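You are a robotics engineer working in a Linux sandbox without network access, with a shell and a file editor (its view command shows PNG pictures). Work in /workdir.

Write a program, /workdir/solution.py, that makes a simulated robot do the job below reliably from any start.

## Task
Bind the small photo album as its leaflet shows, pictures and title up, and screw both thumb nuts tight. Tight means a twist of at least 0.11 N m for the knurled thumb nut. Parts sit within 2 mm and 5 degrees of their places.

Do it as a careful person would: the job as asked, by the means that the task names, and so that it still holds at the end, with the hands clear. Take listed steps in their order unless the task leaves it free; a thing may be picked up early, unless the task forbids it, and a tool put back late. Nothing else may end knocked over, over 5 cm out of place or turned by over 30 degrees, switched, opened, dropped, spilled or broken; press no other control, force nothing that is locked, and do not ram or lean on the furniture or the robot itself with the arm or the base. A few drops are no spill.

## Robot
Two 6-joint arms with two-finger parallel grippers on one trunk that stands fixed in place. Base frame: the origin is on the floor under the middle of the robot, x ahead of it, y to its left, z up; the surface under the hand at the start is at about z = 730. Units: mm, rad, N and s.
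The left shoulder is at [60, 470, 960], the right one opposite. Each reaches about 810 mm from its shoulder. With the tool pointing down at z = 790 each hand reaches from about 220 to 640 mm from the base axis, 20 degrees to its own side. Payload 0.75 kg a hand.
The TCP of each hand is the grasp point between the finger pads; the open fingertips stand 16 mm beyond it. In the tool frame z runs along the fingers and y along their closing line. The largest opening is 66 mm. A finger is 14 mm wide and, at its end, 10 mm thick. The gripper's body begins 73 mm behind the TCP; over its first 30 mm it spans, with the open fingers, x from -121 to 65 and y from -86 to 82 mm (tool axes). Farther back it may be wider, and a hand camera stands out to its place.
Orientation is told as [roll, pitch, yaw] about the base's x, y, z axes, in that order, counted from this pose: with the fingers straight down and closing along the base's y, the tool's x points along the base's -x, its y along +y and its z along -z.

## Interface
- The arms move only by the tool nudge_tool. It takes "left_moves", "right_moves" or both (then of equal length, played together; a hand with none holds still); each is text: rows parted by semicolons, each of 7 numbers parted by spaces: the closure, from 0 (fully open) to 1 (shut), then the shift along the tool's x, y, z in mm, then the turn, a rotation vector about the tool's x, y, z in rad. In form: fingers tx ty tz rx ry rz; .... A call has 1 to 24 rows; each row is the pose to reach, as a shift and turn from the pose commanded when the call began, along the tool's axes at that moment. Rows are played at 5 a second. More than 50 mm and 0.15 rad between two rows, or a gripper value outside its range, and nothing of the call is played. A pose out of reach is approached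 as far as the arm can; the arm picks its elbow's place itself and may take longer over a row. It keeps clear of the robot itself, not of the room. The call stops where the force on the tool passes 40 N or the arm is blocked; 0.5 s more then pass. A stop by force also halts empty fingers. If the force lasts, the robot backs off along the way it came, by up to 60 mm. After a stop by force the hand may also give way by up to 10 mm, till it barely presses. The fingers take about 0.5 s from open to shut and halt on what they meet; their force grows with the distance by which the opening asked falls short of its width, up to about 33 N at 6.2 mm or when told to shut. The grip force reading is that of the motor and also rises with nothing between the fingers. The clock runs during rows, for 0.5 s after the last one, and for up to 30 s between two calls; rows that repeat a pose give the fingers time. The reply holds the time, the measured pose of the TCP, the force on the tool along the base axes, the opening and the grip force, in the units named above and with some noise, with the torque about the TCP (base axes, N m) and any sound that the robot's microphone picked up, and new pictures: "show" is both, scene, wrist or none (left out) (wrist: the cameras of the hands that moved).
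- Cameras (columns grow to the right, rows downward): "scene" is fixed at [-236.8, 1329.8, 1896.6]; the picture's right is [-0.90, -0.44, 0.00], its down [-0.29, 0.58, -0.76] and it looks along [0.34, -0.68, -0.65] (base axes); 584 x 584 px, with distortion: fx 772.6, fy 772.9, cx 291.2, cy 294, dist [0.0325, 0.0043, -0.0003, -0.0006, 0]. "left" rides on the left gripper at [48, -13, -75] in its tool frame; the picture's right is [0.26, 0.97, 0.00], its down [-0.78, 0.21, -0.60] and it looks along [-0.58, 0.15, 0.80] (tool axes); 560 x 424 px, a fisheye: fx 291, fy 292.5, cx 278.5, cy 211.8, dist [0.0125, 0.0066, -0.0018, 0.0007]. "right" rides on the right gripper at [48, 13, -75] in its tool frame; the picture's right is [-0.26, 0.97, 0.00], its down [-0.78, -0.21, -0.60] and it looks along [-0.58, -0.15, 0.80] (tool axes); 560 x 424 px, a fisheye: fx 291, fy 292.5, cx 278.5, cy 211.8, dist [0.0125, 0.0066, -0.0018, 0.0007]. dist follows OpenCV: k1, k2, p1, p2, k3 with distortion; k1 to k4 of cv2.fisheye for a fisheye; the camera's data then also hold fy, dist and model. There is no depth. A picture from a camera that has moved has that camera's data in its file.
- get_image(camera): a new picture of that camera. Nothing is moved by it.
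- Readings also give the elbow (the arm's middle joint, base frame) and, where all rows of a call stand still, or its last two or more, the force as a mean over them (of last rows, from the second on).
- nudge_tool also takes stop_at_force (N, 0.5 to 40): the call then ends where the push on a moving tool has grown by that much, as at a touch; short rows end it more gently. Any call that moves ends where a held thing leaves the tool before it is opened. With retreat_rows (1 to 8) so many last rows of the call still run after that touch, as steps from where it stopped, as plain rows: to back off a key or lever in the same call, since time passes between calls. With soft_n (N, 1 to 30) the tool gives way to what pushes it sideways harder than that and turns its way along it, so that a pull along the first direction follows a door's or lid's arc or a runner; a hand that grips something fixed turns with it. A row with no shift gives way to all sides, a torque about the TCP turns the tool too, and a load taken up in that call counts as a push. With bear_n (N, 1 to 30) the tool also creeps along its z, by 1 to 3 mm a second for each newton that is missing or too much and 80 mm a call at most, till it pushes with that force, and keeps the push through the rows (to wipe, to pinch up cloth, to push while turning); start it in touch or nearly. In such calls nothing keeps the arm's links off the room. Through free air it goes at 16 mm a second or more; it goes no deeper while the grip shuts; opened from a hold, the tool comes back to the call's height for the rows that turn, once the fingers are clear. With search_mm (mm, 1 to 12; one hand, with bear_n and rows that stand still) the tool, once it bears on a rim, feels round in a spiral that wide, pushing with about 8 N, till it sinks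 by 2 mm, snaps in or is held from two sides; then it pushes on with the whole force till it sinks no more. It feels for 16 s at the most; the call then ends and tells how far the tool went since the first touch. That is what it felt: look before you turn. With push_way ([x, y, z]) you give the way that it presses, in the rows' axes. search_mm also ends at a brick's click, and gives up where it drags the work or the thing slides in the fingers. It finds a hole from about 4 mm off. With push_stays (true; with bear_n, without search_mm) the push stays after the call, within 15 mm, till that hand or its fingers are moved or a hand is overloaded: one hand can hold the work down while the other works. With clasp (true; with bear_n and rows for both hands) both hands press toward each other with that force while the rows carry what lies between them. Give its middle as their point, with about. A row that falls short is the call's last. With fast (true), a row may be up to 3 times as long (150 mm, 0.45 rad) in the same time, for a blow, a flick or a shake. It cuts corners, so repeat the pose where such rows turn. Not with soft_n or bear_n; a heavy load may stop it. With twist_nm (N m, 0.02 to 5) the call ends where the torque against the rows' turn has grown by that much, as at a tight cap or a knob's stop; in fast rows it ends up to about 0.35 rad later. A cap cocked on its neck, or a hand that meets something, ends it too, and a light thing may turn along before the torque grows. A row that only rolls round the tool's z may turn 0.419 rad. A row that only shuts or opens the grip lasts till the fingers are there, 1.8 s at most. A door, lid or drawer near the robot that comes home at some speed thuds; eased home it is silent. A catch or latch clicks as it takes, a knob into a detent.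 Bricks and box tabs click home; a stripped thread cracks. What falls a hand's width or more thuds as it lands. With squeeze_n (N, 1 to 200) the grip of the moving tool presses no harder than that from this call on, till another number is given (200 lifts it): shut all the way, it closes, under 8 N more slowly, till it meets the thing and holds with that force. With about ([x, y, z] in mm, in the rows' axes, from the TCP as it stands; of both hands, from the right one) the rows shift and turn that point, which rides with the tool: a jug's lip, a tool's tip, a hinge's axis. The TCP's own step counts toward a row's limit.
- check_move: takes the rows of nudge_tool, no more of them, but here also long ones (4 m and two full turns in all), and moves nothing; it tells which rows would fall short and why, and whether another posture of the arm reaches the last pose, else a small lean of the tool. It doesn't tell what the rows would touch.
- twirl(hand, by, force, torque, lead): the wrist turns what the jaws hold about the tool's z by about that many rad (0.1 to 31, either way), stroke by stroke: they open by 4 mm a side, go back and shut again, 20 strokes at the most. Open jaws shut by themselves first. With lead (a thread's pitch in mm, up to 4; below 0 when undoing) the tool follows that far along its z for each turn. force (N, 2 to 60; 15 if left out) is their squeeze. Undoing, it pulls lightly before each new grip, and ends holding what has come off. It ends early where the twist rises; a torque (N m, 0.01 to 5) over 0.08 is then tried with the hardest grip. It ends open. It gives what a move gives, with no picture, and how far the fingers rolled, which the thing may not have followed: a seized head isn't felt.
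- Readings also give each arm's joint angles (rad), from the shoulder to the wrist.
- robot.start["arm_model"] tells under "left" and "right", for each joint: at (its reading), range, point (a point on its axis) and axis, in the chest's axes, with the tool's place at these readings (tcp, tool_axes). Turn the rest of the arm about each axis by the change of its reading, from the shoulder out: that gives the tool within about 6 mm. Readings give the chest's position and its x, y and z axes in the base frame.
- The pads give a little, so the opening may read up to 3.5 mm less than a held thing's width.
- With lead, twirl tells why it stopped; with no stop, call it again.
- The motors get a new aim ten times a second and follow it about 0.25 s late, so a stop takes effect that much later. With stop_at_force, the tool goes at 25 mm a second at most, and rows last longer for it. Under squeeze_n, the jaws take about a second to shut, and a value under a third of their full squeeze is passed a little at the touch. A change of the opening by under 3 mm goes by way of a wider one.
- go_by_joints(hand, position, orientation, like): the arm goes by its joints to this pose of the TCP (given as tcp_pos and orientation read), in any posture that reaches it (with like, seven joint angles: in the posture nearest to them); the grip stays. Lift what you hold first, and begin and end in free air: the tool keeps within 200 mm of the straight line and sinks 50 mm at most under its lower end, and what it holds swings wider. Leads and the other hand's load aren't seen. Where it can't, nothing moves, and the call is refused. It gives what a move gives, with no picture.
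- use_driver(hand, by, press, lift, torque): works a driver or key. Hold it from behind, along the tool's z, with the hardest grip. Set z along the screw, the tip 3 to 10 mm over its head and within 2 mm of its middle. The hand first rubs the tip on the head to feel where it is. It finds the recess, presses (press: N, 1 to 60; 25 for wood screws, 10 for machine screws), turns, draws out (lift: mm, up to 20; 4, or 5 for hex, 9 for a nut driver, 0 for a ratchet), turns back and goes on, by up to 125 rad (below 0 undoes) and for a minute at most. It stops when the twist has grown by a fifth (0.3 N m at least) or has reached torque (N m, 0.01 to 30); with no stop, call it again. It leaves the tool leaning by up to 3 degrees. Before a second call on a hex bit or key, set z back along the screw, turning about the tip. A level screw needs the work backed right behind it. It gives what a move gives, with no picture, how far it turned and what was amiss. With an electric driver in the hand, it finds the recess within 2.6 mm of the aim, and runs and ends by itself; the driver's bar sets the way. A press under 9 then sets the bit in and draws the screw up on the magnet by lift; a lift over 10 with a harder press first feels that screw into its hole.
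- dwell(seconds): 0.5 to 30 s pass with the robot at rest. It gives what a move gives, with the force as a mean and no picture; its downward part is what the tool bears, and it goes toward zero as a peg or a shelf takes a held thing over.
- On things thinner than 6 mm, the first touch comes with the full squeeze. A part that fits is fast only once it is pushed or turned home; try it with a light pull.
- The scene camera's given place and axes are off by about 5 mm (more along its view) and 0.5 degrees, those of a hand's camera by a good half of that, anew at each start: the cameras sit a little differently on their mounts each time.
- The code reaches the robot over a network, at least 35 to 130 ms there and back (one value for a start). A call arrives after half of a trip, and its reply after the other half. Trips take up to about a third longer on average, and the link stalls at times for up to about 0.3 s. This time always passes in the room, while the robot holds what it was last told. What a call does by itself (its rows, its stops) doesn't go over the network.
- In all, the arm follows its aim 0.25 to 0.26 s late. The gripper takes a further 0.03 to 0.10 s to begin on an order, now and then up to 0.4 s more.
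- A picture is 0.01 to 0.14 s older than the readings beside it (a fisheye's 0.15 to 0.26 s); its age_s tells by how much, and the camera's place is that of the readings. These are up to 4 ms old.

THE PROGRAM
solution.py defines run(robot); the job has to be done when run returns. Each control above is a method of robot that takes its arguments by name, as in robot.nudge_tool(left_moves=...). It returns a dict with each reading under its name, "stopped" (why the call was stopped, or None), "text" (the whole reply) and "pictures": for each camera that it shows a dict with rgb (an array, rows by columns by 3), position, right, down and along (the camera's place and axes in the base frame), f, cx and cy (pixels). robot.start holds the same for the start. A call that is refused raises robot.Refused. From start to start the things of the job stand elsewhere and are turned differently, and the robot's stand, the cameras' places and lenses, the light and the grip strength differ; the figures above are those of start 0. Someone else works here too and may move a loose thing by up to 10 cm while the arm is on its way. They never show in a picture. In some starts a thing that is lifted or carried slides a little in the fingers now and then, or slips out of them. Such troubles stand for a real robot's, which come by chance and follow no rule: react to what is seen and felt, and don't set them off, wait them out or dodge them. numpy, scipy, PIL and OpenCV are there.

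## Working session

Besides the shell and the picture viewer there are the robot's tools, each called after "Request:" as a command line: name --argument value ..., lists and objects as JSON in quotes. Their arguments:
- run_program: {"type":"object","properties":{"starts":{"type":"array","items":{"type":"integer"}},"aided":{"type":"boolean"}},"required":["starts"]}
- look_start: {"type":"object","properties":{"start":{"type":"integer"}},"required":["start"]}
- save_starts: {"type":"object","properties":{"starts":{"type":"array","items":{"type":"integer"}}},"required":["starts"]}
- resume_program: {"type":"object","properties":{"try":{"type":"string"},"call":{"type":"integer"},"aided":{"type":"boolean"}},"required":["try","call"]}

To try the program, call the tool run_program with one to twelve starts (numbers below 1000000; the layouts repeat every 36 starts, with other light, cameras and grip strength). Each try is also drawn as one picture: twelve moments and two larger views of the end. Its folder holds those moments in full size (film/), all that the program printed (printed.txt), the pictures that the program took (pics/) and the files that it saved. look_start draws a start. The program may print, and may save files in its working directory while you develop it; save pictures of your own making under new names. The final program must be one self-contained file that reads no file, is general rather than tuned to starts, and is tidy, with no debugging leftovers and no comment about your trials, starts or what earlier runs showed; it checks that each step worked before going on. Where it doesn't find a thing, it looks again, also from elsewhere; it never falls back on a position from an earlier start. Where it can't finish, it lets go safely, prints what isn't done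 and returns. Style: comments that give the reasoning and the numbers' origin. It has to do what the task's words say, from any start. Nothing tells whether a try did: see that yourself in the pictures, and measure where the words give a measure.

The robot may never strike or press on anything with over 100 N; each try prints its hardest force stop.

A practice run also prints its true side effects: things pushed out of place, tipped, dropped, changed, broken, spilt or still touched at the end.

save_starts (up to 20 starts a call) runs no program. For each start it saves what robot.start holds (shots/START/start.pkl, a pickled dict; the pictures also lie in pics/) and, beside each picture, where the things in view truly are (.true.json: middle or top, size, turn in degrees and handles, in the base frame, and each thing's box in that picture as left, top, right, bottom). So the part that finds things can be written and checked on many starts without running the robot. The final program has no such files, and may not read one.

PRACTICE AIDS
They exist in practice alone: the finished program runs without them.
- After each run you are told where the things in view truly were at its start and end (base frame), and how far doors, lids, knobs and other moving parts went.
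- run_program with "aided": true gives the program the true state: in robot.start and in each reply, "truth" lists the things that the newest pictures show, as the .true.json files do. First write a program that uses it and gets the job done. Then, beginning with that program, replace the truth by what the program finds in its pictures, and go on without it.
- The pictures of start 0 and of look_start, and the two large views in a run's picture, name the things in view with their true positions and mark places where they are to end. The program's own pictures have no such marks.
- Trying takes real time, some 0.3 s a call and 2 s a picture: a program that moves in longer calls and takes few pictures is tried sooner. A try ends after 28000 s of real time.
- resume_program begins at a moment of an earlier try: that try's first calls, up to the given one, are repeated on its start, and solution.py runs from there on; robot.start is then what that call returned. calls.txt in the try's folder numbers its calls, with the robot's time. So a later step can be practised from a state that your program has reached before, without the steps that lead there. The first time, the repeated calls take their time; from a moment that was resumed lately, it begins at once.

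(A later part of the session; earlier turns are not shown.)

Request:
run_program --starts '[235,236,240,243,244,248,249,271,272,276,279,280]' --aided true

```text
start 235: the program ran to its end; ended at 1160 s after 177 calls; force stops 0; side effects: none; picture: runs/033_start235/film.png
truly, at the start (base frame, mm): blue album page middle [496.0, 29.0, 748.0], turned 8.0 degrees; album spacer middle [309.0, 202.0, 747.0], turned -78.0 degrees; orange album page middle [329.0, -236.0, 740.0], turned 166.0 degrees; album spacer middle [325.0, 278.0, 759.0], turned -62.0 degrees; yellow album page middle [399.0, 243.0, 745.0], turned 8.0 degrees; album spacer middle [433.0, 119.0, 741.0], turned 27.0 degrees; green album page middle [511.0, -140.0, 748.0], turned 178.0 degrees; album spacer middle [495.0, 127.0, 747.0], turned 27.0 degrees; album front cover middle [548.0, -50.0, 748.0], turned 3.0 degrees; knurled thumb nut middle [276.0, -15.0, 737.0], turned 103.0 degrees; knurled thumb nut middle [312.0, -266.0, 737.0], turned -109.0 degrees; album back cover middle [335.0, -50.0, 762.0], turned -90.0 degrees; spacer rest middle [373.0, 216.0, 738.0], turned 12.0 degrees; page rest middle [548.0, -50.0, 738.0], turned -87.0 degrees; pink mailer right inner wall middle [370.0, 368.0, 731.0], turned to -0.0 degrees (shut 90.0, open 0.0); pink mailer right wall top middle [370.0, 398.0, 731.0], turned to -0.0 degrees (shut 90.0, open 0.0)
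truly, at the end (base frame, mm): blue album page middle [496.0, 29.0, 748.0], turned 8.0 degrees; album spacer middle [309.0, 202.0, 747.0], turned -78.0 degrees; orange album page middle [329.0, -236.0, 740.0], turned 166.0 degrees; album spacer middle [416.0, 95.0, 745.0], turned -78.0 degrees; yellow album page middle [419.0, 239.0, 750.0], turned 102.0 degrees; album spacer middle [433.0, 119.0, 741.0], turned 27.0 degrees; green album page middle [511.0, -140.0, 748.0], turned 178.0 degrees; album spacer middle [495.0, 127.0, 748.0], turned 27.0 degrees; album front cover middle [548.0, -50.0, 748.0], turned 3.0 degrees; knurled thumb nut middle [276.0, -15.0, 737.0], turned 103.0 degrees; knurled thumb nut middle [312.0, -266.0, 737.0], turned -109.0 degrees; pink mailer middle [370.0, 545.0, 731.0], turned -90.0 degrees; pink mailer front wall middle [293.0, 545.0, 731.0], turned to 0.0 degrees (shut 90.0, open 0.0); pink mailer back wall middle [446.0, 545.0, 731.0], turned to -0.0 degrees (shut 90.0, open 0.0); pink mailer right back ear middle [445.0, 439.0, 731.0], turned to 0.0 degrees (shut 90.0, open 0.0); pink mailer right inner wall middle [370.0, 368.0, 731.0], turned to -0.0 degrees (shut 90.0, open 0.0)
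truly, parts that move: pink mailer right inner wall turns from 90 (shut) to 0 (open) degrees: -0 at the start, -0 to -0 on the way, -0 at the end; pink mailer right wall top turns from 90 (shut) to 0 (open) degrees: -0 at the start, -0 to -0 on the way, -0 at the end; pink mailer right front ear turns from 90 (shut) to 0 (open) degrees: -0 at the start, -0 to -0 on the way, -0 at the end; pink mailer right outer wall turns from 90 (shut) to 0 (open) degrees: -0 at the start, -0 to -0 on the way, -0 at the end; pink mailer right back ear turns from 90 (shut) to 0 (open) degrees: 0 at the start, 0 to 0 on the way, 0 at the end; pink mailer right lid wing turns from 90 (shut) to 0 (open) degrees: 0 at the start, 0 to 0 on the way, 0 at the end; pink mailer back wall turns from 90 (shut) to 0 (open) degrees: -0 at the start, -0 to -0 on the way, -0 at the end; pink mailer front wall turns from 90 (shut) to 0 (open) degrees: 0 at the start, 0 to 0 on the way, 0 at the end
setbacks 1 calls 163 cpu 43
The last setback was that the stuck spacer has slipped from the fingers.
Not done: the yellow page isn't on the posts; the spacer isn't on the posts; the orange page isn't on the posts; the spacer isn't on the posts; the yellow page isn't on the posts; the spacer isn't on the posts; the green page isn't on the posts; the spacer isn't on the posts; the front cover isn't on the posts; a thumb nut isn't tight; a thumb nut isn't tight.

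start 236: the program ran to its end; ended at 2367 s after 248 calls; force stops 0; side effects: none; picture: runs/033_start236/film.png
truly, at the start (base frame, mm): blue album page middle [308.0, 224.0, 747.0], turned -87.0 degrees; album spacer middle [523.0, 62.0, 747.0], turned 171.0 degrees; orange album page middle [531.0, -198.0, 748.0], turned 30.0 degrees; album spacer middle [357.0, 282.0, 747.0], turned -88.0 degrees; yellow album page middle [477.0, 293.0, 746.0], turned 70.0 degrees; album spacer middle [401.0, 283.0, 747.0], turned -88.0 degrees; green album page middle [566.0, -88.0, 748.0], turned 4.0 degrees; album spacer middle [506.0, 340.0, 742.0], turned 7.0 degrees; album front cover middle [560.0, 1.0, 748.0], turned 4.0 degrees; knurled thumb nut middle [323.0, -136.0, 737.0], turned -153.0 degrees; knurled thumb nut middle [344.0, -193.0, 737.0], turned -137.0 degrees; spacer rest middle [379.0, 282.0, 738.0], turned 2.0 degrees; album back cover middle [385.0, 0.0, 762.0], turned -90.0 degrees; pink mailer right inner wall middle [420.0, 418.0, 731.0], turned to -0.0 degrees (shut 90.0, open 0.0); page rest middle [560.0, 1.0, 738.0], turned -86.0 degrees; pink mailer right wall top middle [420.0, 448.0, 731.0], turned to -0.0 degrees (shut 90.0, open 0.0)
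truly, at the end (base frame, mm): blue album page middle [308.0, 224.0, 747.0], turned -87.0 degrees; album spacer middle [523.0, 62.0, 747.0], turned 171.0 degrees; orange album page middle [531.0, -198.0, 748.0], turned 30.0 degrees; album spacer middle [357.0, 282.0, 747.0], turned -88.0 degrees; yellow album page middle [538.0, 178.0, 748.0], turned 2.0 degrees; album spacer middle [401.0, 283.0, 747.0], turned -88.0 degrees; green album page middle [566.0, -88.0, 748.0], turned 4.0 degrees; album spacer middle [630.0, 154.0, 748.0], turned -47.0 degrees; album front cover middle [560.0, 1.0, 748.0], turned 4.0 degrees; knurled thumb nut middle [323.0, -136.0, 737.0], turned -153.0 degrees; knurled thumb nut middle [344.0, -193.0, 737.0], turned -137.0 degrees; pink mailer right outer wall middle [420.0, 479.0, 731.0], turned to -0.0 degrees (shut 90.0, open 0.0); pink mailer right wall top middle [420.0, 448.0, 731.0], turned to -0.0 degrees (shut 90.0, open 0.0); pink mailer right inner wall middle [420.0, 418.0, 731.0], turned to -0.0 degrees (shut 90.0, open 0.0); pink mailer middle [420.0, 595.0, 731.0], turned -90.0 degrees; pink mailer right back ear middle [495.0, 489.0, 731.0], turned to 0.0 degrees (shut 90.0, open 0.0)
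truly, parts that move: pink mailer right inner wall turns from 90 (shut) to 0 (open) degrees: -0 at the start, -0 to -0 on the way, -0 at the end; pink mailer right wall top turns from 90 (shut) to 0 (open) degrees: -0 at the start, -0 to -0 on the way, -0 at the end; pink mailer right front ear turns from 90 (shut) to 0 (open) degrees: -0 at the start, -0 to -0 on the way, -0 at the end; pink mailer right outer wall turns from 90 (shut) to 0 (open) degrees: -0 at the start, -0 to -0 on the way, -0 at the end; pink mailer right back ear turns from 90 (shut) to 0 (open) degrees: 0 at the start, 0 to 0 on the way, 0 at the end; pink mailer right lid wing turns from 90 (shut) to 0 (open) degrees: 0 at the start, 0 to 0 on the way, 0 at the end; pink mailer front wall turns from 90 (shut) to 0 (open) degrees: 0 at the start, 0 to 0 on the way, 0 at the end
setbacks 1 calls 234 cpu 42
The last setback was that time.
Not done: the yellow page isn't on the posts; the spacer isn't on the posts; the orange page isn't on the posts; the spacer isn't on the posts; the yellow page isn't on the posts; the spacer isn't on the posts; the green page isn't on the posts; the spacer isn't on the posts; the front cover isn't on the posts; a thumb nut isn't tight; a thumb nut isn't tight.

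start 240: the program ran to its end; ended at 2012 s after 286 calls; force stops 0; side effects: none; picture: runs/033_start240/film.png
truly, at the start (base frame, mm): blue album page middle [529.0, 238.0, 744.0], turned 90.0 degrees; album spacer middle [278.0, 476.0, 743.0], turned -93.0 degrees; orange album page middle [397.0, -82.0, 741.0], turned 3.0 degrees; album spacer middle [311.0, 395.0, 747.0], turned -96.0 degrees; yellow album page middle [420.0, 431.0, 750.0], turned 159.0 degrees; album spacer middle [521.0, 297.0, 748.0], turned -20.0 degrees; green album page middle [525.0, 18.0, 748.0], turned -2.0 degrees; album spacer middle [398.0, 386.0, 747.0], turned -96.0 degrees; album front cover middle [527.0, 107.0, 748.0], turned -2.0 degrees; knurled thumb nut middle [631.0, -107.0, 737.0], turned -145.0 degrees; knurled thumb nut middle [299.0, -127.0, 738.0], turned -31.0 degrees; album back cover middle [335.0, 100.0, 762.0], turned -90.0 degrees; spacer rest middle [332.0, 392.0, 738.0], turned -6.0 degrees; page rest middle [527.0, 107.0, 738.0], turned -92.0 degrees; pink mailer right inner wall middle [370.0, 518.0, 731.0], turned to -0.0 degrees (shut 90.0, open 0.0); pink mailer right wall top middle [370.0, 548.0, 731.0], turned to -0.0 degrees (shut 90.0, open 0.0)
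truly, at the end (base frame, mm): blue album page middle [532.0, 203.0, 748.0], turned 0.0 degrees; album spacer middle [278.0, 476.0, 743.0], turned -93.0 degrees; orange album page middle [397.0, -83.0, 741.0], turned 2.0 degrees; album spacer middle [311.0, 395.0, 747.0], turned -96.0 degrees; yellow album page middle [420.0, 431.0, 750.0], turned 160.0 degrees; album spacer middle [451.0, -27.0, 744.0], turned 0.0 degrees; green album page middle [522.0, 17.0, 748.0], turned 0.0 degrees; album spacer middle [398.0, 386.0, 747.0], turned -96.0 degrees; album front cover middle [522.0, 106.0, 748.0], turned 0.0 degrees; knurled thumb nut middle [631.0, -107.0, 737.0], turned -145.0 degrees; knurled thumb nut middle [299.0, -127.0, 738.0], turned -31.0 degrees; pink mailer right inner wall middle [370.0, 518.0, 731.0], turned to -0.0 degrees (shut 90.0, open 0.0); pink mailer right wall top middle [370.0, 548.0, 731.0], turned to -0.0 degrees (shut 90.0, open 0.0); pink mailer right outer wall middle [370.0, 579.0, 731.0], turned to -0.0 degrees (shut 90.0, open 0.0); pink mailer right front ear middle [294.0, 589.0, 731.0], turned to -0.0 degrees (shut 90.0, open 0.0); spacer rest middle [332.0, 392.0, 738.0], turned -6.0 degrees
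truly, parts that move: pink mailer right inner wall turns from 90 (shut) to 0 (open) degrees: -0 at the start, -0 to -0 on the way, -0 at the end; pink mailer right wall top turns from 90 (shut) to 0 (open) degrees: -0 at the start, -0 to -0 on the way, -0 at the end; pink mailer right front ear turns from 90 (shut) to 0 (open) degrees: -0 at the start, -0 to -0 on the way, -0 at the end; pink mailer right outer wall turns from 90 (shut) to 0 (open) degrees: -0 at the start, -0 to -0 on the way, -0 at the end; pink mailer right back ear turns from 90 (shut) to 0 (open) degrees: 0 at the start, 0 to 0 on the way, 0 at the end
setbacks 0 calls 281 cpu 47
Not done: the blue page isn't on the posts; the spacer isn't on the posts; the orange page isn't on the posts; the spacer isn't on the posts; the yellow page isn't on the posts; the spacer isn't on the posts; the green page isn't on the posts; the spacer isn't on the posts; the front cover isn't on the posts; a thumb nut isn't tight; a thumb nut isn't tight.

start 243: the program ran to its end; ended at 671 s after 231 calls; force stops 0; side effects: none; picture: runs/033_start243/film.png
truly, at the start (base frame, mm): blue album page middle [318.0, 204.0, 750.0], turned 15.0 degrees; album spacer middle [263.0, 211.0, 749.0], turned 53.0 degrees; orange album page middle [431.0, -227.0, 742.0], turned 167.0 degrees; album spacer middle [336.0, 99.0, 731.0], turned 156.0 degrees; yellow album page middle [530.0, 246.0, 742.0], turned -66.0 degrees; album spacer middle [371.0, 196.0, 747.0], turned -101.0 degrees; green album page middle [537.0, -99.0, 748.0], turned 0.0 degrees; album spacer middle [404.0, 183.0, 747.0], turned -111.0 degrees; album front cover middle [538.0, -10.0, 748.0], turned 0.0 degrees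; knurled thumb nut middle [395.0, -264.0, 738.0], turned -15.0 degrees; knurled thumb nut middle [265.0, -78.0, 737.0], turned -114.0 degrees; album back cover middle [335.0, -50.0, 762.0], turned -90.0 degrees; spacer rest middle [343.0, 207.0, 738.0], turned -21.0 degrees; pink mailer right inner wall middle [370.0, 368.0, 731.0], turned to -0.0 degrees (shut 90.0, open 0.0); page rest middle [538.0, -10.0, 738.0], turned -90.0 degrees; pink mailer right wall top middle [370.0, 398.0, 731.0], turned to -0.0 degrees (shut 90.0, open 0.0)
truly, at the end (base frame, mm): blue album page middle [322.0, 227.0, 748.0], turned -95.0 degrees; album spacer middle [371.0, 306.0, 746.0], turned -81.0 degrees; orange album page middle [431.0, -227.0, 742.0], turned 167.0 degrees; album spacer middle [336.0, 99.0, 731.0], turned 156.0 degrees; yellow album page middle [530.0, 246.0, 742.0], turned -67.0 degrees; album spacer middle [373.0, 194.0, 747.0], turned -101.0 degrees; green album page middle [537.0, -100.0, 748.0], turned 0.0 degrees; album spacer middle [418.0, 181.0, 743.0], turned -93.0 degrees; album front cover middle [538.0, -11.0, 748.0], turned 0.0 degrees; knurled thumb nut middle [395.0, -264.0, 738.0], turned -15.0 degrees; knurled thumb nut middle [265.0, -78.0, 737.0], turned -114.0 degrees; pink mailer middle [370.0, 545.0, 731.0], turned -90.0 degrees; pink mailer front wall middle [293.0, 545.0, 731.0], turned to 0.0 degrees (shut 90.0, open 0.0); pink mailer right front ear middle [294.0, 439.0, 731.0], turned to -0.0 degrees (shut 90.0, open 0.0); pink mailer right outer wall middle [370.0, 429.0, 731.0], turned to -0.0 degrees (shut 90.0, open 0.0); pink mailer right wall top middle [370.0, 398.0, 731.0], turned to 0.0 degrees (shut 90.0, open 0.0)
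truly, parts that move: pink mailer right inner wall turns from 90 (shut) to 0 (open) degrees: -0 at the start, -0 to -0 on the way, 0 at the end; pink mailer right wall top turns from 90 (shut) to 0 (open) degrees: -0 at the start, -0 to -0 on the way, 0 at the end; pink mailer right outer wall turns from 90 (shut) to 0 (open) degrees: -0 at the start, -0 to -0 on the way, -0 at the end; pink mailer right front ear turns from 90 (shut) to 0 (open) degrees: -0 at the start, -0 to -0 on the way, -0 at the end; pink mailer right back ear turns from 90 (shut) to 0 (open) degrees: 0 at the start, 0 to 0 on the way, 0 at the end; pink mailer right lid wing turns from 90 (shut) to 0 (open) degrees: 0 at the start, 0 to 0 on the way, 0 at the end; pink mailer back wall turns from 90 (shut) to 0 (open) degrees: -0 at the start, -0 to -0 on the way, -0 at the end; pink mailer front wall turns from 90 (shut) to 0 (open) degrees: 0 at the start, 0 to 0 on the way, 0 at the end
setbacks 3 calls 218 cpu 62
The last setback was that the arm was stopped in row 8 (right hand): the held thing left the tool; the commanded pose is now the measured one.
Not done: the blue page isn't on the posts; the spacer isn't on the posts; the orange page isn't on the posts; the spacer isn't on the posts; the yellow page isn't on the posts; the spacer isn't on the posts; the green page isn't on the posts; the spacer isn't on the posts; the front cover isn't on the posts; a thumb nut isn't tight; a thumb nut isn't tight.

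start 244: the program ran to its end; ended at 1250 s after 291 calls; force stops 0; side effects: al yellow is still touched; picture: runs/033_start244/film.png
truly, at the start (base frame, mm): blue album page middle [491.0, 194.0, 748.0], turned -4.0 degrees; album spacer middle [300.0, 306.0, 745.0], turned 102.0 degrees; orange album page middle [474.0, -73.0, 748.0], turned -4.0 degrees; album spacer middle [442.0, 470.0, 736.0], turned 106.0 degrees; yellow album page middle [400.0, 432.0, 751.0], turned 143.0 degrees; album spacer middle [544.0, 355.0, 741.0], turned -112.0 degrees; green album page middle [480.0, 16.0, 748.0], turned -4.0 degrees; album spacer middle [397.0, 387.0, 751.0], turned -81.0 degrees; album front cover middle [486.0, 105.0, 748.0], turned -4.0 degrees; knurled thumb nut middle [363.0, 203.0, 737.0], turned -146.0 degrees; knurled thumb nut middle [211.0, 18.0, 737.0], turned -101.0 degrees; album back cover middle [285.0, 100.0, 762.0], turned -90.0 degrees; page rest middle [486.0, 105.0, 738.0], turned -94.0 degrees; spacer rest middle [332.0, 376.0, 738.0], turned 9.0 degrees; pink mailer right inner wall middle [319.0, 518.0, 731.0], turned to -0.0 degrees (shut 90.0, open 0.0)
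truly, at the end (base frame, mm): blue album page middle [498.0, 187.0, 748.0], turned -4.0 degrees; album spacer middle [300.0, 306.0, 745.0], turned 102.0 degrees; orange album page middle [474.0, -73.0, 748.0], turned -4.0 degrees; album spacer middle [348.0, 9.0, 737.0], turned -128.0 degrees; yellow album page middle [328.0, 501.0, 982.0], turned -178.0 degrees; album spacer middle [544.0, 355.0, 741.0], turned -112.0 degrees; green album page middle [480.0, 16.0, 748.0], turned -4.0 degrees; album spacer middle [399.0, 386.0, 747.0], turned -79.0 degrees; album front cover middle [486.0, 105.0, 748.0], turned -4.0 degrees; knurled thumb nut middle [363.0, 203.0, 737.0], turned -146.0 degrees; knurled thumb nut middle [211.0, 18.0, 737.0], turned -101.0 degrees; pink mailer right inner wall middle [319.0, 518.0, 731.0], turned to -0.0 degrees (shut 90.0, open 0.0); pink mailer right wall top middle [319.0, 548.0, 731.0], turned to -0.0 degrees (shut 90.0, open 0.0); pink mailer right outer wall middle [319.0, 579.0, 731.0], turned to -0.0 degrees (shut 90.0, open 0.0); pink mailer right back ear middle [394.0, 589.0, 731.0], turned to 0.0 degrees (shut 90.0, open 0.0); spacer rest middle [332.0, 376.0, 738.0], turned 9.0 degrees
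truly, parts that move: pink mailer right inner wall turns from 90 (shut) to 0 (open) degrees: -0 at the start, -0 to -0 on the way, -0 at the end; pink mailer right wall top turns from 90 (shut) to 0 (open) degrees: -0 at the start, -0 to -0 on the way, -0 at the end; pink mailer right outer wall turns from 90 (shut) to 0 (open) degrees: -0 at the start, -0 to -0 on the way, -0 at the end; pink mailer right back ear turns from 90 (shut) to 0 (open) degrees: 0 at the start, 0 to 0 on the way, 0 at the end; pink mailer right front ear turns from 90 (shut) to 0 (open) degrees: -0 at the start, -0 to -0 on the way, -0 at the end; pink mailer right lid wing turns from 90 (shut) to 0 (open) degrees: 0 at the start, 0 to 0 on the way, 0 at the end
setbacks 4 calls 283 cpu 64
The last setback was that the arm was stopped in row 1 (right hand): the held thing left the tool; the commanded pose is now the measured one.
Not done: the yellow page isn't on the posts; the spacer isn't on the posts; the orange page isn't on the posts; the spacer isn't on the posts; the yellow page isn't on the posts; the spacer isn't on the posts; the green page isn't on the posts; the spacer isn't on the posts; the front cover isn't on the posts; a thumb nut isn't tight; a thumb nut isn't tight.

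start 248: the program ran to its end; ended at 1113 s after 279 calls; force stops 0; side effects: none; picture: runs/033_start248/film.png
truly, at the start (base frame, mm): blue album page middle [575.0, 245.0, 746.0], turned 85.0 degrees; album spacer middle [327.0, 199.0, 747.0], turned -86.0 degrees; orange album page middle [551.0, -130.0, 748.0], turned 15.0 degrees; album spacer middle [304.0, 124.0, 731.0], turned -81.0 degrees; yellow album page middle [451.0, 242.0, 751.0], turned 131.0 degrees; album spacer middle [436.0, 163.0, 747.0], turned -89.0 degrees; green album page middle [568.0, -39.0, 748.0], turned 3.0 degrees; album spacer middle [419.0, 217.0, 752.0], turned 89.0 degrees; album front cover middle [563.0, 50.0, 748.0], turned 3.0 degrees; knurled thumb nut middle [390.0, -224.0, 737.0], turned -87.0 degrees; knurled thumb nut middle [437.0, -281.0, 737.0], turned -166.0 degrees; spacer rest middle [393.0, 203.0, 738.0], turned 4.0 degrees; album back cover middle [385.0, -50.0, 762.0], turned -90.0 degrees; page rest middle [563.0, 50.0, 738.0], turned -87.0 degrees; pink mailer right inner wall middle [420.0, 368.0, 731.0], turned to -0.0 degrees (shut 90.0, open 0.0); pink mailer right wall top middle [420.0, 398.0, 731.0], turned to -0.0 degrees (shut 90.0, open 0.0)
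truly, at the end (base frame, mm): blue album page middle [575.0, 245.0, 746.0], turned 85.0 degrees; album spacer middle [327.0, 199.0, 747.0], turned -86.0 degrees; orange album page middle [551.0, -130.0, 748.0], turned 15.0 degrees; yellow album page middle [542.0, 214.0, 753.0], turned -161.0 degrees; album spacer middle [436.0, 163.0, 747.0], turned -89.0 degrees; green album page middle [568.0, -39.0, 748.0], turned 3.0 degrees; album spacer middle [302.0, -72.0, 731.0], turned -90.0 degrees; album front cover middle [563.0, 50.0, 748.0], turned 3.0 degrees; knurled thumb nut middle [390.0, -224.0, 737.0], turned -87.0 degrees; knurled thumb nut middle [437.0, -281.0, 737.0], turned -166.0 degrees; pink mailer front wall middle [343.0, 545.0, 731.0], turned to 0.0 degrees (shut 90.0, open 0.0); pink mailer right front ear middle [344.0, 439.0, 731.0], turned to -0.0 degrees (shut 90.0, open 0.0); pink mailer middle [420.0, 545.0, 731.0], turned -90.0 degrees; pink mailer right outer wall middle [420.0, 429.0, 731.0], turned to -0.0 degrees (shut 90.0, open 0.0); pink mailer right wall top middle [420.0, 398.0, 731.0], turned to -0.0 degrees (shut 90.0, open 0.0); pink mailer left front ear middle [344.0, 651.0, 731.0], turned to -0.0 degrees (shut 90.0, open 0.0)
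truly, parts that move: pink mailer right inner wall turns from 90 (shut) to 0 (open) degrees: -0 at the start, -0 to -0 on the way, -0 at the end; pink mailer right wall top turns from 90 (shut) to 0 (open) degrees: -0 at the start, -0 to -0 on the way, -0 at the end; pink mailer right front ear turns from 90 (shut) to 0 (open) degrees: -0 at the start, -0 to -0 on the way, -0 at the end; pink mailer right outer wall turns from 90 (shut) to 0 (open) degrees: -0 at the start, -0 to -0 on the way, -0 at the end; pink mailer right back ear turns from 90 (shut) to 0 (open) degrees: 0 at the start, 0 to 0 on the way, 0 at the end; pink mailer right lid wing turns from 90 (shut) to 0 (open) degrees: 0 at the start, 0 to 0 on the way, 0 at the end; pink mailer front wall turns from 90 (shut) to 0 (open) degrees: 0 at the start, 0 to 0 on the way, 0 at the end; pink mailer left front ear turns from 90 (shut) to 0 (open) degrees: -0 at the start, -0 to -0 on the way, -0 at the end
setbacks 3 calls 275 cpu 64
The last setback was that the spacer comes up with the yellow page.
Not done: the yellow page isn't on the posts; the spacer isn't on the posts; the orange page isn't on the posts; the spacer isn't on the posts; the yellow page isn't on the posts; the spacer isn't on the posts; the green page isn't on the posts; the spacer isn't on the posts; the front cover isn't on the posts; a thumb nut isn't tight; a thumb nut isn't tight.

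start 249: the program ran to its end; ended at 679 s after 246 calls; force stops 0; side effects: none; picture: runs/033_start249/film.png
truly, at the start (base frame, mm): blue album page middle [534.0, 104.0, 748.0], turned 1.0 degrees; album spacer middle [269.0, 338.0, 731.0], turned -84.0 degrees; orange album page middle [538.0, -163.0, 748.0], turned 1.0 degrees; album spacer middle [347.0, 305.0, 755.0], turned -91.0 degrees; yellow album page middle [382.0, 240.0, 750.0], turned 35.0 degrees; album spacer middle [350.0, 149.0, 731.0], turned -157.0 degrees; green album page middle [536.0, -74.0, 748.0], turned 1.0 degrees; album spacer middle [430.0, 277.0, 747.0], turned -84.0 degrees; album front cover middle [535.0, 15.0, 748.0], turned 1.0 degrees; knurled thumb nut middle [276.0, -128.0, 737.0], turned 26.0 degrees; knurled thumb nut middle [401.0, -106.0, 737.0], turned -126.0 degrees; album back cover middle [335.0, 0.0, 762.0], turned -90.0 degrees; spacer rest middle [364.0, 270.0, 738.0], turned 6.0 degrees; page rest middle [535.0, 15.0, 738.0], turned -89.0 degrees; pink mailer right inner wall middle [370.0, 418.0, 731.0], turned to -0.0 degrees (shut 90.0, open 0.0)
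truly, at the end (base frame, mm): blue album page middle [533.0, 104.0, 748.0], turned 1.0 degrees; album spacer middle [269.0, 338.0, 731.0], turned -84.0 degrees; orange album page middle [538.0, -163.0, 748.0], turned 1.0 degrees; album spacer middle [515.0, 26.0, 757.0], turned 176.0 degrees; yellow album page middle [549.0, 194.0, 748.0], turned 180.0 degrees; album spacer middle [350.0, 149.0, 731.0], turned -157.0 degrees; green album page middle [536.0, -74.0, 748.0], turned 1.0 degrees; album spacer middle [426.0, 280.0, 747.0], turned -82.0 degrees; album front cover middle [535.0, 15.0, 748.0], turned 1.0 degrees; knurled thumb nut middle [276.0, -128.0, 737.0], turned 26.0 degrees; knurled thumb nut middle [401.0, -106.0, 737.0], turned -126.0 degrees; pink mailer right front ear middle [294.0, 489.0, 731.0], turned to -0.0 degrees (shut 90.0, open 0.0); pink mailer right outer wall middle [370.0, 479.0, 731.0], turned to -0.0 degrees (shut 90.0, open 0.0); pink mailer right wall top middle [370.0, 448.0, 731.0], turned to -0.0 degrees (shut 90.0, open 0.0); pink mailer front wall middle [293.0, 595.0, 731.0], turned to 0.0 degrees (shut 90.0, open 0.0); pink mailer right inner wall middle [370.0, 418.0, 731.0], turned to -0.0 degrees (shut 90.0, open 0.0)
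truly, parts that move: pink mailer right inner wall turns from 90 (shut) to 0 (open) degrees: -0 at the start, -0 to -0 on the way, -0 at the end; pink mailer right wall top turns from 90 (shut) to 0 (open) degrees: -0 at the start, -0 to -0 on the way, -0 at the end; pink mailer right front ear turns from 90 (shut) to 0 (open) degrees: -0 at the start, -0 to -0 on the way, -0 at the end; pink mailer right outer wall turns from 90 (shut) to 0 (open) degrees: -0 at the start, -0 to -0 on the way, -0 at the end; pink mailer right back ear turns from 90 (shut) to 0 (open) degrees: 0 at the start, 0 to 0 on the way, 0 at the end; pink mailer right lid wing turns from 90 (shut) to 0 (open) degrees: 0 at the start, 0 to 0 on the way, 0 at the end; pink mailer front wall turns from 90 (shut) to 0 (open) degrees: 0 at the start, 0 to 0 on the way, 0 at the end
setbacks 3 calls 232 cpu 52
The last setback was that the arm was stopped in row 1 (right hand): the held thing left the tool; the commanded pose is now the measured one.
Not done: the yellow page isn't on the posts; the spacer isn't on the posts; the orange page isn't on the posts; the spacer isn't on the posts; the yellow page isn't on the posts; the spacer isn't on the posts; the green page isn't on the posts; the spacer isn't on the posts; the front cover isn't on the posts; a thumb nut isn't tight; a thumb nut isn't tight.

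start 271: the program ran to its end; ended at 1283 s after 207 calls; force stops 0; side effects: none; picture: runs/033_start271/film.png
truly, at the start (base frame, mm): blue album page middle [496.0, 29.0, 748.0], turned 8.0 degrees; album spacer middle [309.0, 202.0, 747.0], turned -78.0 degrees; orange album page middle [329.0, -236.0, 740.0], turned 166.0 degrees; album spacer middle [325.0, 278.0, 759.0], turned -62.0 degrees; yellow album page middle [399.0, 243.0, 745.0], turned 8.0 degrees; album spacer middle [433.0, 119.0, 741.0], turned 27.0 degrees; green album page middle [511.0, -140.0, 748.0], turned 178.0 degrees; album spacer middle [495.0, 127.0, 747.0], turned 27.0 degrees; album front cover middle [548.0, -50.0, 748.0], turned 3.0 degrees; knurled thumb nut middle [276.0, -15.0, 737.0], turned 103.0 degrees; knurled thumb nut middle [312.0, -266.0, 737.0], turned -109.0 degrees; album back cover middle [335.0, -50.0, 762.0], turned -90.0 degrees; page rest middle [548.0, -50.0, 738.0], turned -87.0 degrees; spacer rest middle [373.0, 216.0, 738.0], turned 12.0 degrees; pink mailer right inner wall middle [370.0, 368.0, 731.0], turned to -0.0 degrees (shut 90.0, open 0.0)
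truly, at the end (base frame, mm): blue album page middle [496.0, 29.0, 748.0], turned 8.0 degrees; album spacer middle [309.0, 202.0, 747.0], turned -78.0 degrees; orange album page middle [329.0, -236.0, 740.0], turned 166.0 degrees; album spacer middle [532.0, -231.0, 747.0], turned -163.0 degrees; yellow album page middle [402.0, 225.0, 748.0], turned 116.0 degrees; album spacer middle [433.0, 119.0, 741.0], turned 27.0 degrees; green album page middle [511.0, -140.0, 748.0], turned 178.0 degrees; album spacer middle [495.0, 127.0, 747.0], turned 27.0 degrees; album front cover middle [548.0, -50.0, 748.0], turned 3.0 degrees; knurled thumb nut middle [312.0, -266.0, 737.0], turned -109.0 degrees; pink mailer right outer wall middle [370.0, 429.0, 731.0], turned to -0.0 degrees (shut 90.0, open 0.0); pink mailer right wall top middle [370.0, 398.0, 731.0], turned to -0.0 degrees (shut 90.0, open 0.0); pink mailer back wall middle [446.0, 545.0, 731.0], turned to -0.0 degrees (shut 90.0, open 0.0); pink mailer right back ear middle [445.0, 439.0, 731.0], turned to 0.0 degrees (shut 90.0, open 0.0); pink mailer right inner wall middle [370.0, 368.0, 731.0], turned to -0.0 degrees (shut 90.0, open 0.0); pink mailer lid middle [521.0, 545.0, 731.0], turned to -0.0 degrees (shut 90.0, open 0.0)
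truly, parts that move: pink mailer right inner wall turns from 90 (shut) to 0 (open) degrees: -0 at the start, -0 to -0 on the way, -0 at the end; pink mailer right front ear turns from 90 (shut) to 0 (open) degrees: -0 at the start, -0 to -0 on the way, -0 at the end; pink mailer right wall top turns from 90 (shut) to 0 (open) degrees: -0 at the start, -0 to -0 on the way, -0 at the end; pink mailer right outer wall turns from 90 (shut) to 0 (open) degrees: -0 at the start, -0 to -0 on the way, -0 at the end; pink mailer right back ear turns from 90 (shut) to 0 (open) degrees: 0 at the start, 0 to 0 on the way, 0 at the end; pink mailer right lid wing turns from 90 (shut) to 0 (open) degrees: 0 at the start, 0 to 0 on the way, 0 at the end; pink mailer back wall turns from 90 (shut) to 0 (open) degrees: -0 at the start, -0 to -0 on the way, -0 at the end; pink mailer front wall turns from 90 (shut) to 0 (open) degrees: 0 at the start, 0 to 0 on the way, 0 at the end
setbacks 0 calls 203 cpu 48
Not done: the yellow page isn't on the posts; the spacer isn't on the posts; the orange page isn't on the posts; the spacer isn't on the posts; the yellow page isn't on the posts; the spacer isn't on the posts; the green page isn't on the posts; the spacer isn't on the posts; the front cover isn't on the posts; a thumb nut isn't tight; a thumb nut isn't tight.

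start 272: the program ran to its end; ended at 1512 s after 192 calls; force stops 0; side effects: none; picture: runs/033_start272/film.png
truly, at the start (base frame, mm): blue album page middle [308.0, 224.0, 747.0], turned -87.0 degrees; album spacer middle [523.0, 62.0, 747.0], turned 171.0 degrees; orange album page middle [531.0, -198.0, 748.0], turned 30.0 degrees; album spacer middle [357.0, 282.0, 747.0], turned -88.0 degrees; yellow album page middle [477.0, 293.0, 746.0], turned 70.0 degrees; album spacer middle [401.0, 283.0, 747.0], turned -88.0 degrees; green album page middle [566.0, -88.0, 748.0], turned 4.0 degrees; album spacer middle [506.0, 340.0, 742.0], turned 7.0 degrees; album front cover middle [560.0, 1.0, 748.0], turned 4.0 degrees; knurled thumb nut middle [323.0, -136.0, 737.0], turned -153.0 degrees; knurled thumb nut middle [344.0, -193.0, 737.0], turned -137.0 degrees; album back cover middle [385.0, 0.0, 762.0], turned -90.0 degrees; spacer rest middle [379.0, 282.0, 738.0], turned 2.0 degrees; page rest middle [560.0, 1.0, 738.0], turned -86.0 degrees; pink mailer right inner wall middle [420.0, 418.0, 731.0], turned to -0.0 degrees (shut 90.0, open 0.0); pink mailer right wall top middle [420.0, 448.0, 731.0], turned to -0.0 degrees (shut 90.0, open 0.0)
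truly, at the end (base frame, mm): blue album page middle [307.0, 224.0, 747.0], turned -87.0 degrees; album spacer middle [523.0, 61.0, 747.0], turned 171.0 degrees; orange album page middle [531.0, -199.0, 748.0], turned 30.0 degrees; album spacer middle [357.0, 282.0, 747.0], turned -88.0 degrees; yellow album page middle [536.0, 178.0, 748.0], turned 3.0 degrees; album spacer middle [401.0, 283.0, 747.0], turned -88.0 degrees; green album page middle [566.0, -88.0, 748.0], turned 4.0 degrees; album spacer middle [629.0, 156.0, 748.0], turned -46.0 degrees; album front cover middle [560.0, 1.0, 748.0], turned 4.0 degrees; knurled thumb nut middle [323.0, -136.0, 737.0], turned -153.0 degrees; knurled thumb nut middle [344.0, -193.0, 737.0], turned -137.0 degrees; pink mailer right front ear middle [344.0, 489.0, 731.0], turned to -0.0 degrees (shut 90.0, open 0.0); pink mailer right outer wall middle [420.0, 479.0, 731.0], turned to -0.0 degrees (shut 90.0, open 0.0); pink mailer front wall middle [343.0, 595.0, 731.0], turned to 0.0 degrees (shut 90.0, open 0.0); pink mailer right wall top middle [420.0, 448.0, 731.0], turned to -0.0 degrees (shut 90.0, open 0.0); pink mailer right inner wall middle [420.0, 418.0, 731.0], turned to -0.0 degrees (shut 90.0, open 0.0)
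truly, parts that move: pink mailer right inner wall turns from 90 (shut) to 0 (open) degrees: -0 at the start, -0 to -0 on the way, -0 at the end; pink mailer right wall top turns from 90 (shut) to 0 (open) degrees: -0 at the start, -0 to -0 on the way, -0 at the end; pink mailer right front ear turns from 90 (shut) to 0 (open) degrees: -0 at the start, -0 to -0 on the way, -0 at the end; pink mailer right outer wall turns from 90 (shut) to 0 (open) degrees: -0 at the start, -0 to -0 on the way, -0 at the end; pink mailer right back ear turns from 90 (shut) to 0 (open) degrees: 0 at the start, 0 to 0 on the way, 0 at the end; pink mailer right lid wing turns from 90 (shut) to 0 (open) degrees: 0 at the start, 0 to 0 on the way, 0 at the end; pink mailer front wall turns from 90 (shut) to 0 (open) degrees: 0 at the start, 0 to 0 on the way, 0 at the end
setbacks 1 calls 178 cpu 41
The last setback was that time.
Not done: the yellow page isn't on the posts; the spacer isn't on the posts; the orange page isn't on the posts; the spacer isn't on the posts; the yellow page isn't on the posts; the spacer isn't on the posts; the green page isn't on the posts; the spacer isn't on the posts; the front cover isn't on the posts; a thumb nut isn't tight; a thumb nut isn't tight.

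start 276: the program ran to its end; ended at 828 s after 381 calls; force stops 0; side effects: none; picture: runs/033_start276/film.png
truly, at the start (base frame, mm): blue album page middle [529.0, 238.0, 744.0], turned 90.0 degrees; album spacer middle [278.0, 476.0, 743.0], turned -93.0 degrees; orange album page middle [397.0, -82.0, 741.0], turned 3.0 degrees; album spacer middle [311.0, 395.0, 747.0], turned -96.0 degrees; yellow album page middle [420.0, 431.0, 750.0], turned 159.0 degrees; album spacer middle [521.0, 297.0, 748.0], turned -20.0 degrees; green album page middle [525.0, 18.0, 748.0], turned -2.0 degrees; album spacer middle [398.0, 386.0, 747.0], turned -96.0 degrees; album front cover middle [527.0, 107.0, 748.0], turned -2.0 degrees; knurled thumb nut middle [631.0, -107.0, 737.0], turned -145.0 degrees; knurled thumb nut middle [299.0, -127.0, 738.0], turned -31.0 degrees; spacer rest middle [332.0, 392.0, 738.0], turned -6.0 degrees; album back cover middle [335.0, 100.0, 762.0], turned -90.0 degrees; page rest middle [527.0, 107.0, 738.0], turned -92.0 degrees; pink mailer right inner wall middle [370.0, 518.0, 731.0], turned to -0.0 degrees (shut 90.0, open 0.0); pink mailer right wall top middle [370.0, 548.0, 731.0], turned to -0.0 degrees (shut 90.0, open 0.0)
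truly, at the end (base frame, mm): blue album page middle [341.0, -39.0, 747.0], turned 166.0 degrees; album spacer middle [278.0, 476.0, 743.0], turned -93.0 degrees; orange album page middle [403.0, -69.0, 741.0], turned -4.0 degrees; album spacer middle [311.0, 395.0, 747.0], turned -96.0 degrees; yellow album page middle [420.0, 431.0, 750.0], turned 160.0 degrees; album spacer middle [281.0, -31.0, 743.0], turned 55.0 degrees; green album page middle [523.0, 18.0, 748.0], turned -1.0 degrees; album spacer middle [398.0, 386.0, 747.0], turned -96.0 degrees; album front cover middle [523.0, 107.0, 748.0], turned -1.0 degrees; knurled thumb nut middle [631.0, -107.0, 737.0], turned -145.0 degrees; knurled thumb nut middle [299.0, -127.0, 738.0], turned -31.0 degrees; pink mailer right inner wall middle [370.0, 518.0, 731.0], turned to -0.0 degrees (shut 90.0, open 0.0); pink mailer right wall top middle [370.0, 548.0, 731.0], turned to -0.0 degrees (shut 90.0, open 0.0); pink mailer right outer wall middle [370.0, 579.0, 731.0], turned to -0.0 degrees (shut 90.0, open 0.0); pink mailer right front ear middle [294.0, 589.0, 731.0], turned to -0.0 degrees (shut 90.0, open 0.0); spacer rest middle [332.0, 392.0, 738.0], turned -6.0 degrees
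truly, parts that move: pink mailer right inner wall turns from 90 (shut) to 0 (open) degrees: -0 at the start, -0 to -0 on the way, -0 at the end; pink mailer right wall top turns from 90 (shut) to 0 (open) degrees: -0 at the start, -0 to -0 on the way, -0 at the end; pink mailer right front ear turns from 90 (shut) to 0 (open) degrees: -0 at the start, -0 to -0 on the way, -0 at the end; pink mailer right outer wall turns from 90 (shut) to 0 (open) degrees: -0 at the start, -0 to -0 on the way, -0 at the end; pink mailer right back ear turns from 90 (shut) to 0 (open) degrees: 0 at the start, 0 to 0 on the way, 0 at the end
setbacks 9 calls 367 cpu 108
The last setback was that the blue page isn't to be seen in the fingers.
Not done: the blue page isn't on the posts; the spacer isn't on the posts; the orange page isn't on the posts; the spacer isn't on the posts; the yellow page isn't on the posts; the spacer isn't on the posts; the green page isn't on the posts; the spacer isn't on the posts; the front cover isn't on the posts; a thumb nut isn't tight; a thumb nut isn't tight.

start 279: the program ran to its end; ended at 722 s after 281 calls; force stops 0; side effects: none; picture: runs/033_start279/film.png
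truly, at the start (base frame, mm): blue album page middle [318.0, 204.0, 750.0], turned 15.0 degrees; album spacer middle [263.0, 211.0, 749.0], turned 53.0 degrees; orange album page middle [431.0, -227.0, 742.0], turned 167.0 degrees; album spacer middle [336.0, 99.0, 731.0], turned 156.0 degrees; yellow album page middle [530.0, 246.0, 742.0], turned -66.0 degrees; album spacer middle [371.0, 196.0, 747.0], turned -101.0 degrees; green album page middle [537.0, -99.0, 748.0], turned 0.0 degrees; album spacer middle [404.0, 183.0, 747.0], turned -111.0 degrees; album front cover middle [538.0, -10.0, 748.0], turned 0.0 degrees; knurled thumb nut middle [395.0, -264.0, 738.0], turned -15.0 degrees; knurled thumb nut middle [265.0, -78.0, 737.0], turned -114.0 degrees; spacer rest middle [343.0, 207.0, 738.0], turned -21.0 degrees; album back cover middle [335.0, -50.0, 762.0], turned -90.0 degrees; pink mailer right inner wall middle [370.0, 368.0, 731.0], turned to -0.0 degrees (shut 90.0, open 0.0); pink mailer right wall top middle [370.0, 398.0, 731.0], turned to -0.0 degrees (shut 90.0, open 0.0); pink mailer right outer wall middle [370.0, 429.0, 731.0], turned to -0.0 degrees (shut 90.0, open 0.0)
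truly, at the end (base frame, mm): blue album page middle [320.0, 229.0, 748.0], turned -96.0 degrees; album spacer middle [470.0, 29.0, 750.0], turned 7.0 degrees; orange album page middle [431.0, -227.0, 742.0], turned 167.0 degrees; album spacer middle [336.0, 99.0, 731.0], turned 156.0 degrees; yellow album page middle [527.0, 252.0, 742.0], turned -67.0 degrees; album spacer middle [370.0, 194.0, 747.0], turned -103.0 degrees; green album page middle [537.0, -99.0, 748.0], turned 0.0 degrees; album spacer middle [404.0, 183.0, 747.0], turned -111.0 degrees; album front cover middle [538.0, -10.0, 748.0], turned 0.0 degrees; knurled thumb nut middle [395.0, -264.0, 738.0], turned -15.0 degrees; knurled thumb nut middle [265.0, -78.0, 737.0], turned -114.0 degrees; pink mailer middle [370.0, 545.0, 731.0], turned -90.0 degrees; pink mailer front wall middle [293.0, 545.0, 731.0], turned to 0.0 degrees (shut 90.0, open 0.0); pink mailer right front ear middle [294.0, 439.0, 731.0], turned to -0.0 degrees (shut 90.0, open 0.0); pink mailer right outer wall middle [370.0, 429.0, 731.0], turned to -0.0 degrees (shut 90.0, open 0.0); pink mailer right wall top middle [370.0, 398.0, 731.0], turned to -0.0 degrees (shut 90.0, open 0.0)
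truly, parts that move: pink mailer right inner wall turns from 90 (shut) to 0 (open) degrees: -0 at the start, -0 to -0 on the way, -0 at the end; pink mailer right wall top turns from 90 (shut) to 0 (open) degrees: -0 at the start, -0 to -0 on the way, -0 at the end; pink mailer right outer wall turns from 90 (shut) to 0 (open) degrees: -0 at the start, -0 to -0 on the way, -0 at the end; pink mailer right front ear turns from 90 (shut) to 0 (open) degrees: -0 at the start, -0 to -0 on the way, -0 at the end; pink mailer right back ear turns from 90 (shut) to 0 (open) degrees: 0 at the start, 0 to 0 on the way, 0 at the end; pink mailer right lid wing turns from 90 (shut) to 0 (open) degrees: 0 at the start, 0 to 0 on the way, 0 at the end; pink mailer back wall turns from 90 (shut) to 0 (open) degrees: -0 at the start, -0 to -0 on the way, -0 at the end; pink mailer front wall turns from 90 (shut) to 0 (open) degrees: 0 at the start, 0 to 0 on the way, 0 at the end
setbacks 3 calls 267 cpu 79
The last setback was that the arm was stopped in row 1 (right hand): the held thing left the tool; the commanded pose is now the measured one.
Not done: the blue page isn't on the posts; the spacer isn't on the posts; the orange page isn't on the posts; the spacer isn't on the posts; the yellow page isn't on the posts; the spacer isn't on the posts; the green page isn't on the posts; the spacer isn't on the posts; the front cover isn't on the posts; a thumb nut isn't tight; a thumb nut isn't tight.

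start 280: the program ran to its end; ended at 1225 s after 306 calls; force stops 0; side effects: none; picture: runs/033_start280/film.png
truly, at the start (base frame, mm): blue album page middle [491.0, 194.0, 748.0], turned -4.0 degrees; album spacer middle [301.0, 306.0, 745.0], turned 102.0 degrees; orange album page middle [474.0, -73.0, 748.0], turned -4.0 degrees; album spacer middle [442.0, 470.0, 736.0], turned 106.0 degrees; yellow album page middle [400.0, 432.0, 751.0], turned 143.0 degrees; album spacer middle [544.0, 355.0, 741.0], turned -112.0 degrees; green album page middle [480.0, 16.0, 748.0], turned -4.0 degrees; album spacer middle [398.0, 386.0, 751.0], turned -81.0 degrees; album front cover middle [486.0, 105.0, 748.0], turned -4.0 degrees; knurled thumb nut middle [363.0, 203.0, 737.0], turned -146.0 degrees; knurled thumb nut middle [211.0, 18.0, 737.0], turned -101.0 degrees; spacer rest middle [332.0, 376.0, 738.0], turned 9.0 degrees; album back cover middle [285.0, 100.0, 762.0], turned -90.0 degrees; pink mailer right inner wall middle [320.0, 518.0, 731.0], turned to -0.0 degrees (shut 90.0, open 0.0); pink mailer right wall top middle [320.0, 548.0, 731.0], turned to -0.0 degrees (shut 90.0, open 0.0); page rest middle [486.0, 105.0, 738.0], turned -94.0 degrees
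truly, at the end (base frame, mm): blue album page middle [493.0, 192.0, 748.0], turned -5.0 degrees; album spacer middle [301.0, 306.0, 745.0], turned 102.0 degrees; orange album page middle [474.0, -73.0, 748.0], turned -4.0 degrees; album spacer middle [362.0, -3.0, 731.0], turned -94.0 degrees; yellow album page middle [339.0, 21.0, 747.0], turned -148.0 degrees; album spacer middle [544.0, 355.0, 741.0], turned -112.0 degrees; green album page middle [480.0, 16.0, 748.0], turned -4.0 degrees; album spacer middle [401.0, 386.0, 747.0], turned -77.0 degrees; album front cover middle [486.0, 105.0, 748.0], turned -4.0 degrees; knurled thumb nut middle [363.0, 203.0, 737.0], turned -146.0 degrees; pink mailer right inner wall middle [320.0, 518.0, 731.0], turned to -0.0 degrees (shut 90.0, open 0.0); pink mailer right wall top middle [320.0, 548.0, 731.0], turned to -0.0 degrees (shut 90.0, open 0.0); pink mailer right outer wall middle [320.0, 579.0, 731.0], turned to -0.0 degrees (shut 90.0, open 0.0); pink mailer right back ear middle [395.0, 589.0, 731.0], turned to 0.0 degrees (shut 90.0, open 0.0); pink mailer right front ear middle [244.0, 589.0, 731.0], turned to -0.0 degrees (shut 90.0, open 0.0); spacer rest middle [332.0, 376.0, 738.0], turned 9.0 degrees
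truly, parts that move: pink mailer right inner wall turns from 90 (shut) to 0 (open) degrees: -0 at the start, -0 to -0 on the way, -0 at the end; pink mailer right wall top turns from 90 (shut) to 0 (open) degrees: -0 at the start, -0 to -0 on the way, -0 at the end; pink mailer right back ear turns from 90 (shut) to 0 (open) degrees: 0 at the start, 0 to 0 on the way, 0 at the end; pink mailer right outer wall turns from 90 (shut) to 0 (open) degrees: -0 at the start, -0 to -0 on the way, -0 at the end; pink mailer right front ear turns from 90 (shut) to 0 (open) degrees: -0 at the start, -0 to -0 on the way, -0 at the end; pink mailer right lid wing turns from 90 (shut) to 0 (open) degrees: 0 at the start, 0 to 0 on the way, 0 at the end
setbacks 4 calls 289 cpu 70
The last setback was that the arm was stopped in row 1 (left hand): the held thing left the tool; the commanded pose is now the measured one.
Not done: the yellow page isn't on the posts; the spacer isn't on the posts; the orange page isn't on the posts; the spacer isn't on the posts; the yellow page isn't on the posts; the spacer isn't on the posts; the green page isn't on the posts; the spacer isn't on the posts; the front cover isn't on the posts; a thumb nut isn't tight; a thumb nut isn't tight.
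```

```bash
cd /workdir; for s in 236 272; do echo == $s; grep -v 'trim\|scene:\|truth\|hold \[' runs/033_start$s/say.txt | sed -n '/PLAN/,$p' | sed 's/ [0-9]*s\]/]/; s/  */ /g' | cut -c1-150 | awk '/pull/{n++; if(n%3!=1) next} {print}'; done
```

```text
== 236
[55] PLAN Grasp yellow page left cost 4.0 at [471.5 293.3 742.3 6.3 2.6 69.9] n354 off 15 tilt 2 ask -0 lift 0.0 
[61] anew Grasp yellow page left cost 4.1 at [472. 293.1 742.4 7.6 2.7 69.9] n246 off 15 tilt 2 ask -0 lift 0.0 
[65] down [-0. -1.4 -0.6 0.2 0.2 0.1]
[67] closed 57.0 [-0.1 -1.4 -0.5 0.2 0.2 0.1]
[69] rider? spacer up 35 0.53 down 0 0.00
[70] parting [381.2 -2. 907.4 -90. -15. -0. ] [ 54.2 -11.5 1.6 -0.1 -0.8 -63.4] way [ 0.97 -0.26 0. ] 56 H [-12. 0.] B [ 74.73 -52.62]
[82] taken spacer [-1.1 -0.2 -0.5 -0. -0.6 -0.2] 14.0 26.9
[88] taken blue page [-0.2 0.5 -0.5 -0.2 -0.2 -0.1] 57.1 27.1
[91] pull [ 58.9 -16.1 -0.5 -64.5] 179 F 11 [10. -2. -0.] 57.1 14.1
[97] pull [ 64.7 -16.8 -0.5 -64. ] 180 F 10 [10. -3. 0.] 57.1 14.5
[104] pull [ 70.1 -18.2 -0.2 -64. ] 178 F 10 [10. -2. 0.] 57.1 14.6
[110] pull [ 75.4 -18.9 -0.3 -64.2] 163 F 10 [10. -2. -0.] 57.1 14.5
[117] pull [ 79.9 -20.3 -0.2 -63.4] 144 F 10 [ 9. -1. -0.] 57.1 14.8
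[123] pull [ 83.8 -21.4 0.2 -63.3] 119 F 9 [ 8. -2. 0.] 57.1 15.1
[130] pull [ 86.7 -22.8 0. -63.4] 101 F 9 [ 8. -2. 0.] 57.1 15.2
[136] pull [ 89.8 -24.2 0. -63.5] 78 F 8 [ 8. -1. 1.] 57.1 15.6
[143] pull [ 92.3 -25.5 0.2 -63.5] 63 F 8 [ 8. -1. 1.] 57.1 15.8
[149] pull [ 94.6 -27.2 0.2 -63.8] 51 F 8 [ 8. -1. -0.] 57.1 15.9
[156] pull [ 96.8 -28.7 -0.8 -63.6] 37 F 7 [ 7. -1. 1.] 57.1 16.1
[162] pull [ 98.7 -29.4 -2.7 -63.8] 29 F 7 [ 7. -2. 2.] 57.1 16.5
[169] pull [101.4 -27.9 -2.5 -63.7] 13 F 7 [ 7. -1. -2.] 57.1 16.8
[175] pull [103. -27. -2.1 -63.7] 6 F 7 [7. 0. 4.] 57.1 16.9
[182] pull [104.4 -26.9 -2.2 -63.6] 3 F 7 [ 8. -1. 2.] 57.1 17.0
[188] pull [105. -26.5 -1.9 -63.5] 2 F 7 [ 7. -1. 1.] 57.1 17.2
[195] pull [105.9 -26.4 -2. -63.5] 1 F 7 [ 7. -1. 3.] 57.1 17.2
[201] pull [106.3 -26.5 -1.3 -63.6] 0 F 7 [ 7. -1. 2.] 57.1 17.5
[208] pull [106.8 -26.5 -1.3 -63.6] 0 F 7 [ 7. -2. 1.] 57.1 16.9
[214] pull [107.4 -26.4 -1.2 -63.5] 0 F 7 [ 7. -2. 2.] 57.1 16.7
[221] pull [107.9 -26.6 -1.2 -63.6] 0 F 7 [ 7. -1. -2.] 57.1 16.9
[227] pull [107.9 -26.9 -1.1 -63.4] 0 F 7 [ 6. -1. 1.] 57.1 16.9
[234] SETBACK time
[236] lay down [533.2 178.1 746.7 0. -0. 3. ]
== 272
[55] PLAN Grasp yellow page left cost 4.0 at [471.9 292. 742.4 6.2 2.7 69.8] n344 off 15 tilt 2 ask -0 lift 0.0 
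[61] anew Grasp yellow page left cost 4.1 at [472.7 292.1 742.5 7.1 2.9 69.8] n240 off 15 tilt 2 ask -0 lift 0.0 
[65] down [-0.4 1.7 0.9 -0.4 0.2 -0.3]
[67] closed 56.8 [-0.3 1.2 1. -0.2 0.3 -0.4]
[69] rider? spacer up 32 0.50 down 0 0.00
[70] parting [380.4 -2. 907. -90. -15. -0. ] [ 54.8 -11.2 1.7 -11.9 -0.3 -63.4] way [ 0.97 -0.26 0. ] 56 H [-12. 0.] B [ 75.41 -52.34]
[82] taken spacer [-1.2 -0.8 0.2 -0. -0.4 -0.1] 13.9 31.4
[88] taken blue page [-0.2 0.1 0.1 -0.1 0.3 0. ] 56.8 31.0
[91] pull [ 58.4 -15.6 -0.4 -64.4] 179 F 13 [12. -3. 1.] 56.8 14.3
[97] pull [ 65.8 -16.6 -0.7 -63.7] 180 F 12 [13. -2. -1.] 56.8 14.6
[104] pull [ 72.5 -18.2 -1.3 -64.1] 174 F 12 [12. -2. 1.] 56.8 14.4
[110] pull [ 79.1 -19.2 -1.1 -63.8] 146 F 12 [11. -3. 1.] 56.8 14.9
[117] pull [ 85.4 -20.6 -0.8 -63.6] 101 F 11 [11. -2. 1.] 56.9 15.6
[123] pull [ 90.3 -21.7 -1.3 -63.7] 63 F 10 [ 9. -2. 1.] 56.9 16.3
[130] pull [ 94.8 -22.7 -1.5 -63.7] 35 F 10 [10. -3. 0.] 56.9 16.5
[136] pull [ 98.1 -24.7 -1.3 -63.7] 22 F 9 [ 9. -1. 0.] 56.9 16.8
[143] pull [101.5 -27.1 -0.9 -64. ] 11 F 9 [ 8. -2. 0.] 56.9 17.2
[149] pull [104.2 -28.3 -3.4 -64.1] 5 F 8 [ 9. -2. 2.] 56.9 17.3
[156] pull [106. -27.8 -3.6 -63.9] 1 F 8 [ 7. -2. 2.] 56.9 17.4
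[162] pull [107.4 -28.1 -2.7 -64. ] 0 F 8 [ 8. -2. 2.] 56.9 17.2
[169] pull [107.4 -28. -3.1 -63.8] 0 F 8 [ 8. -1. 3.] 56.9 17.4
[178] SETBACK time
[180] lay down [533.2 176.4 747.2 0. -0. 3. ]
```

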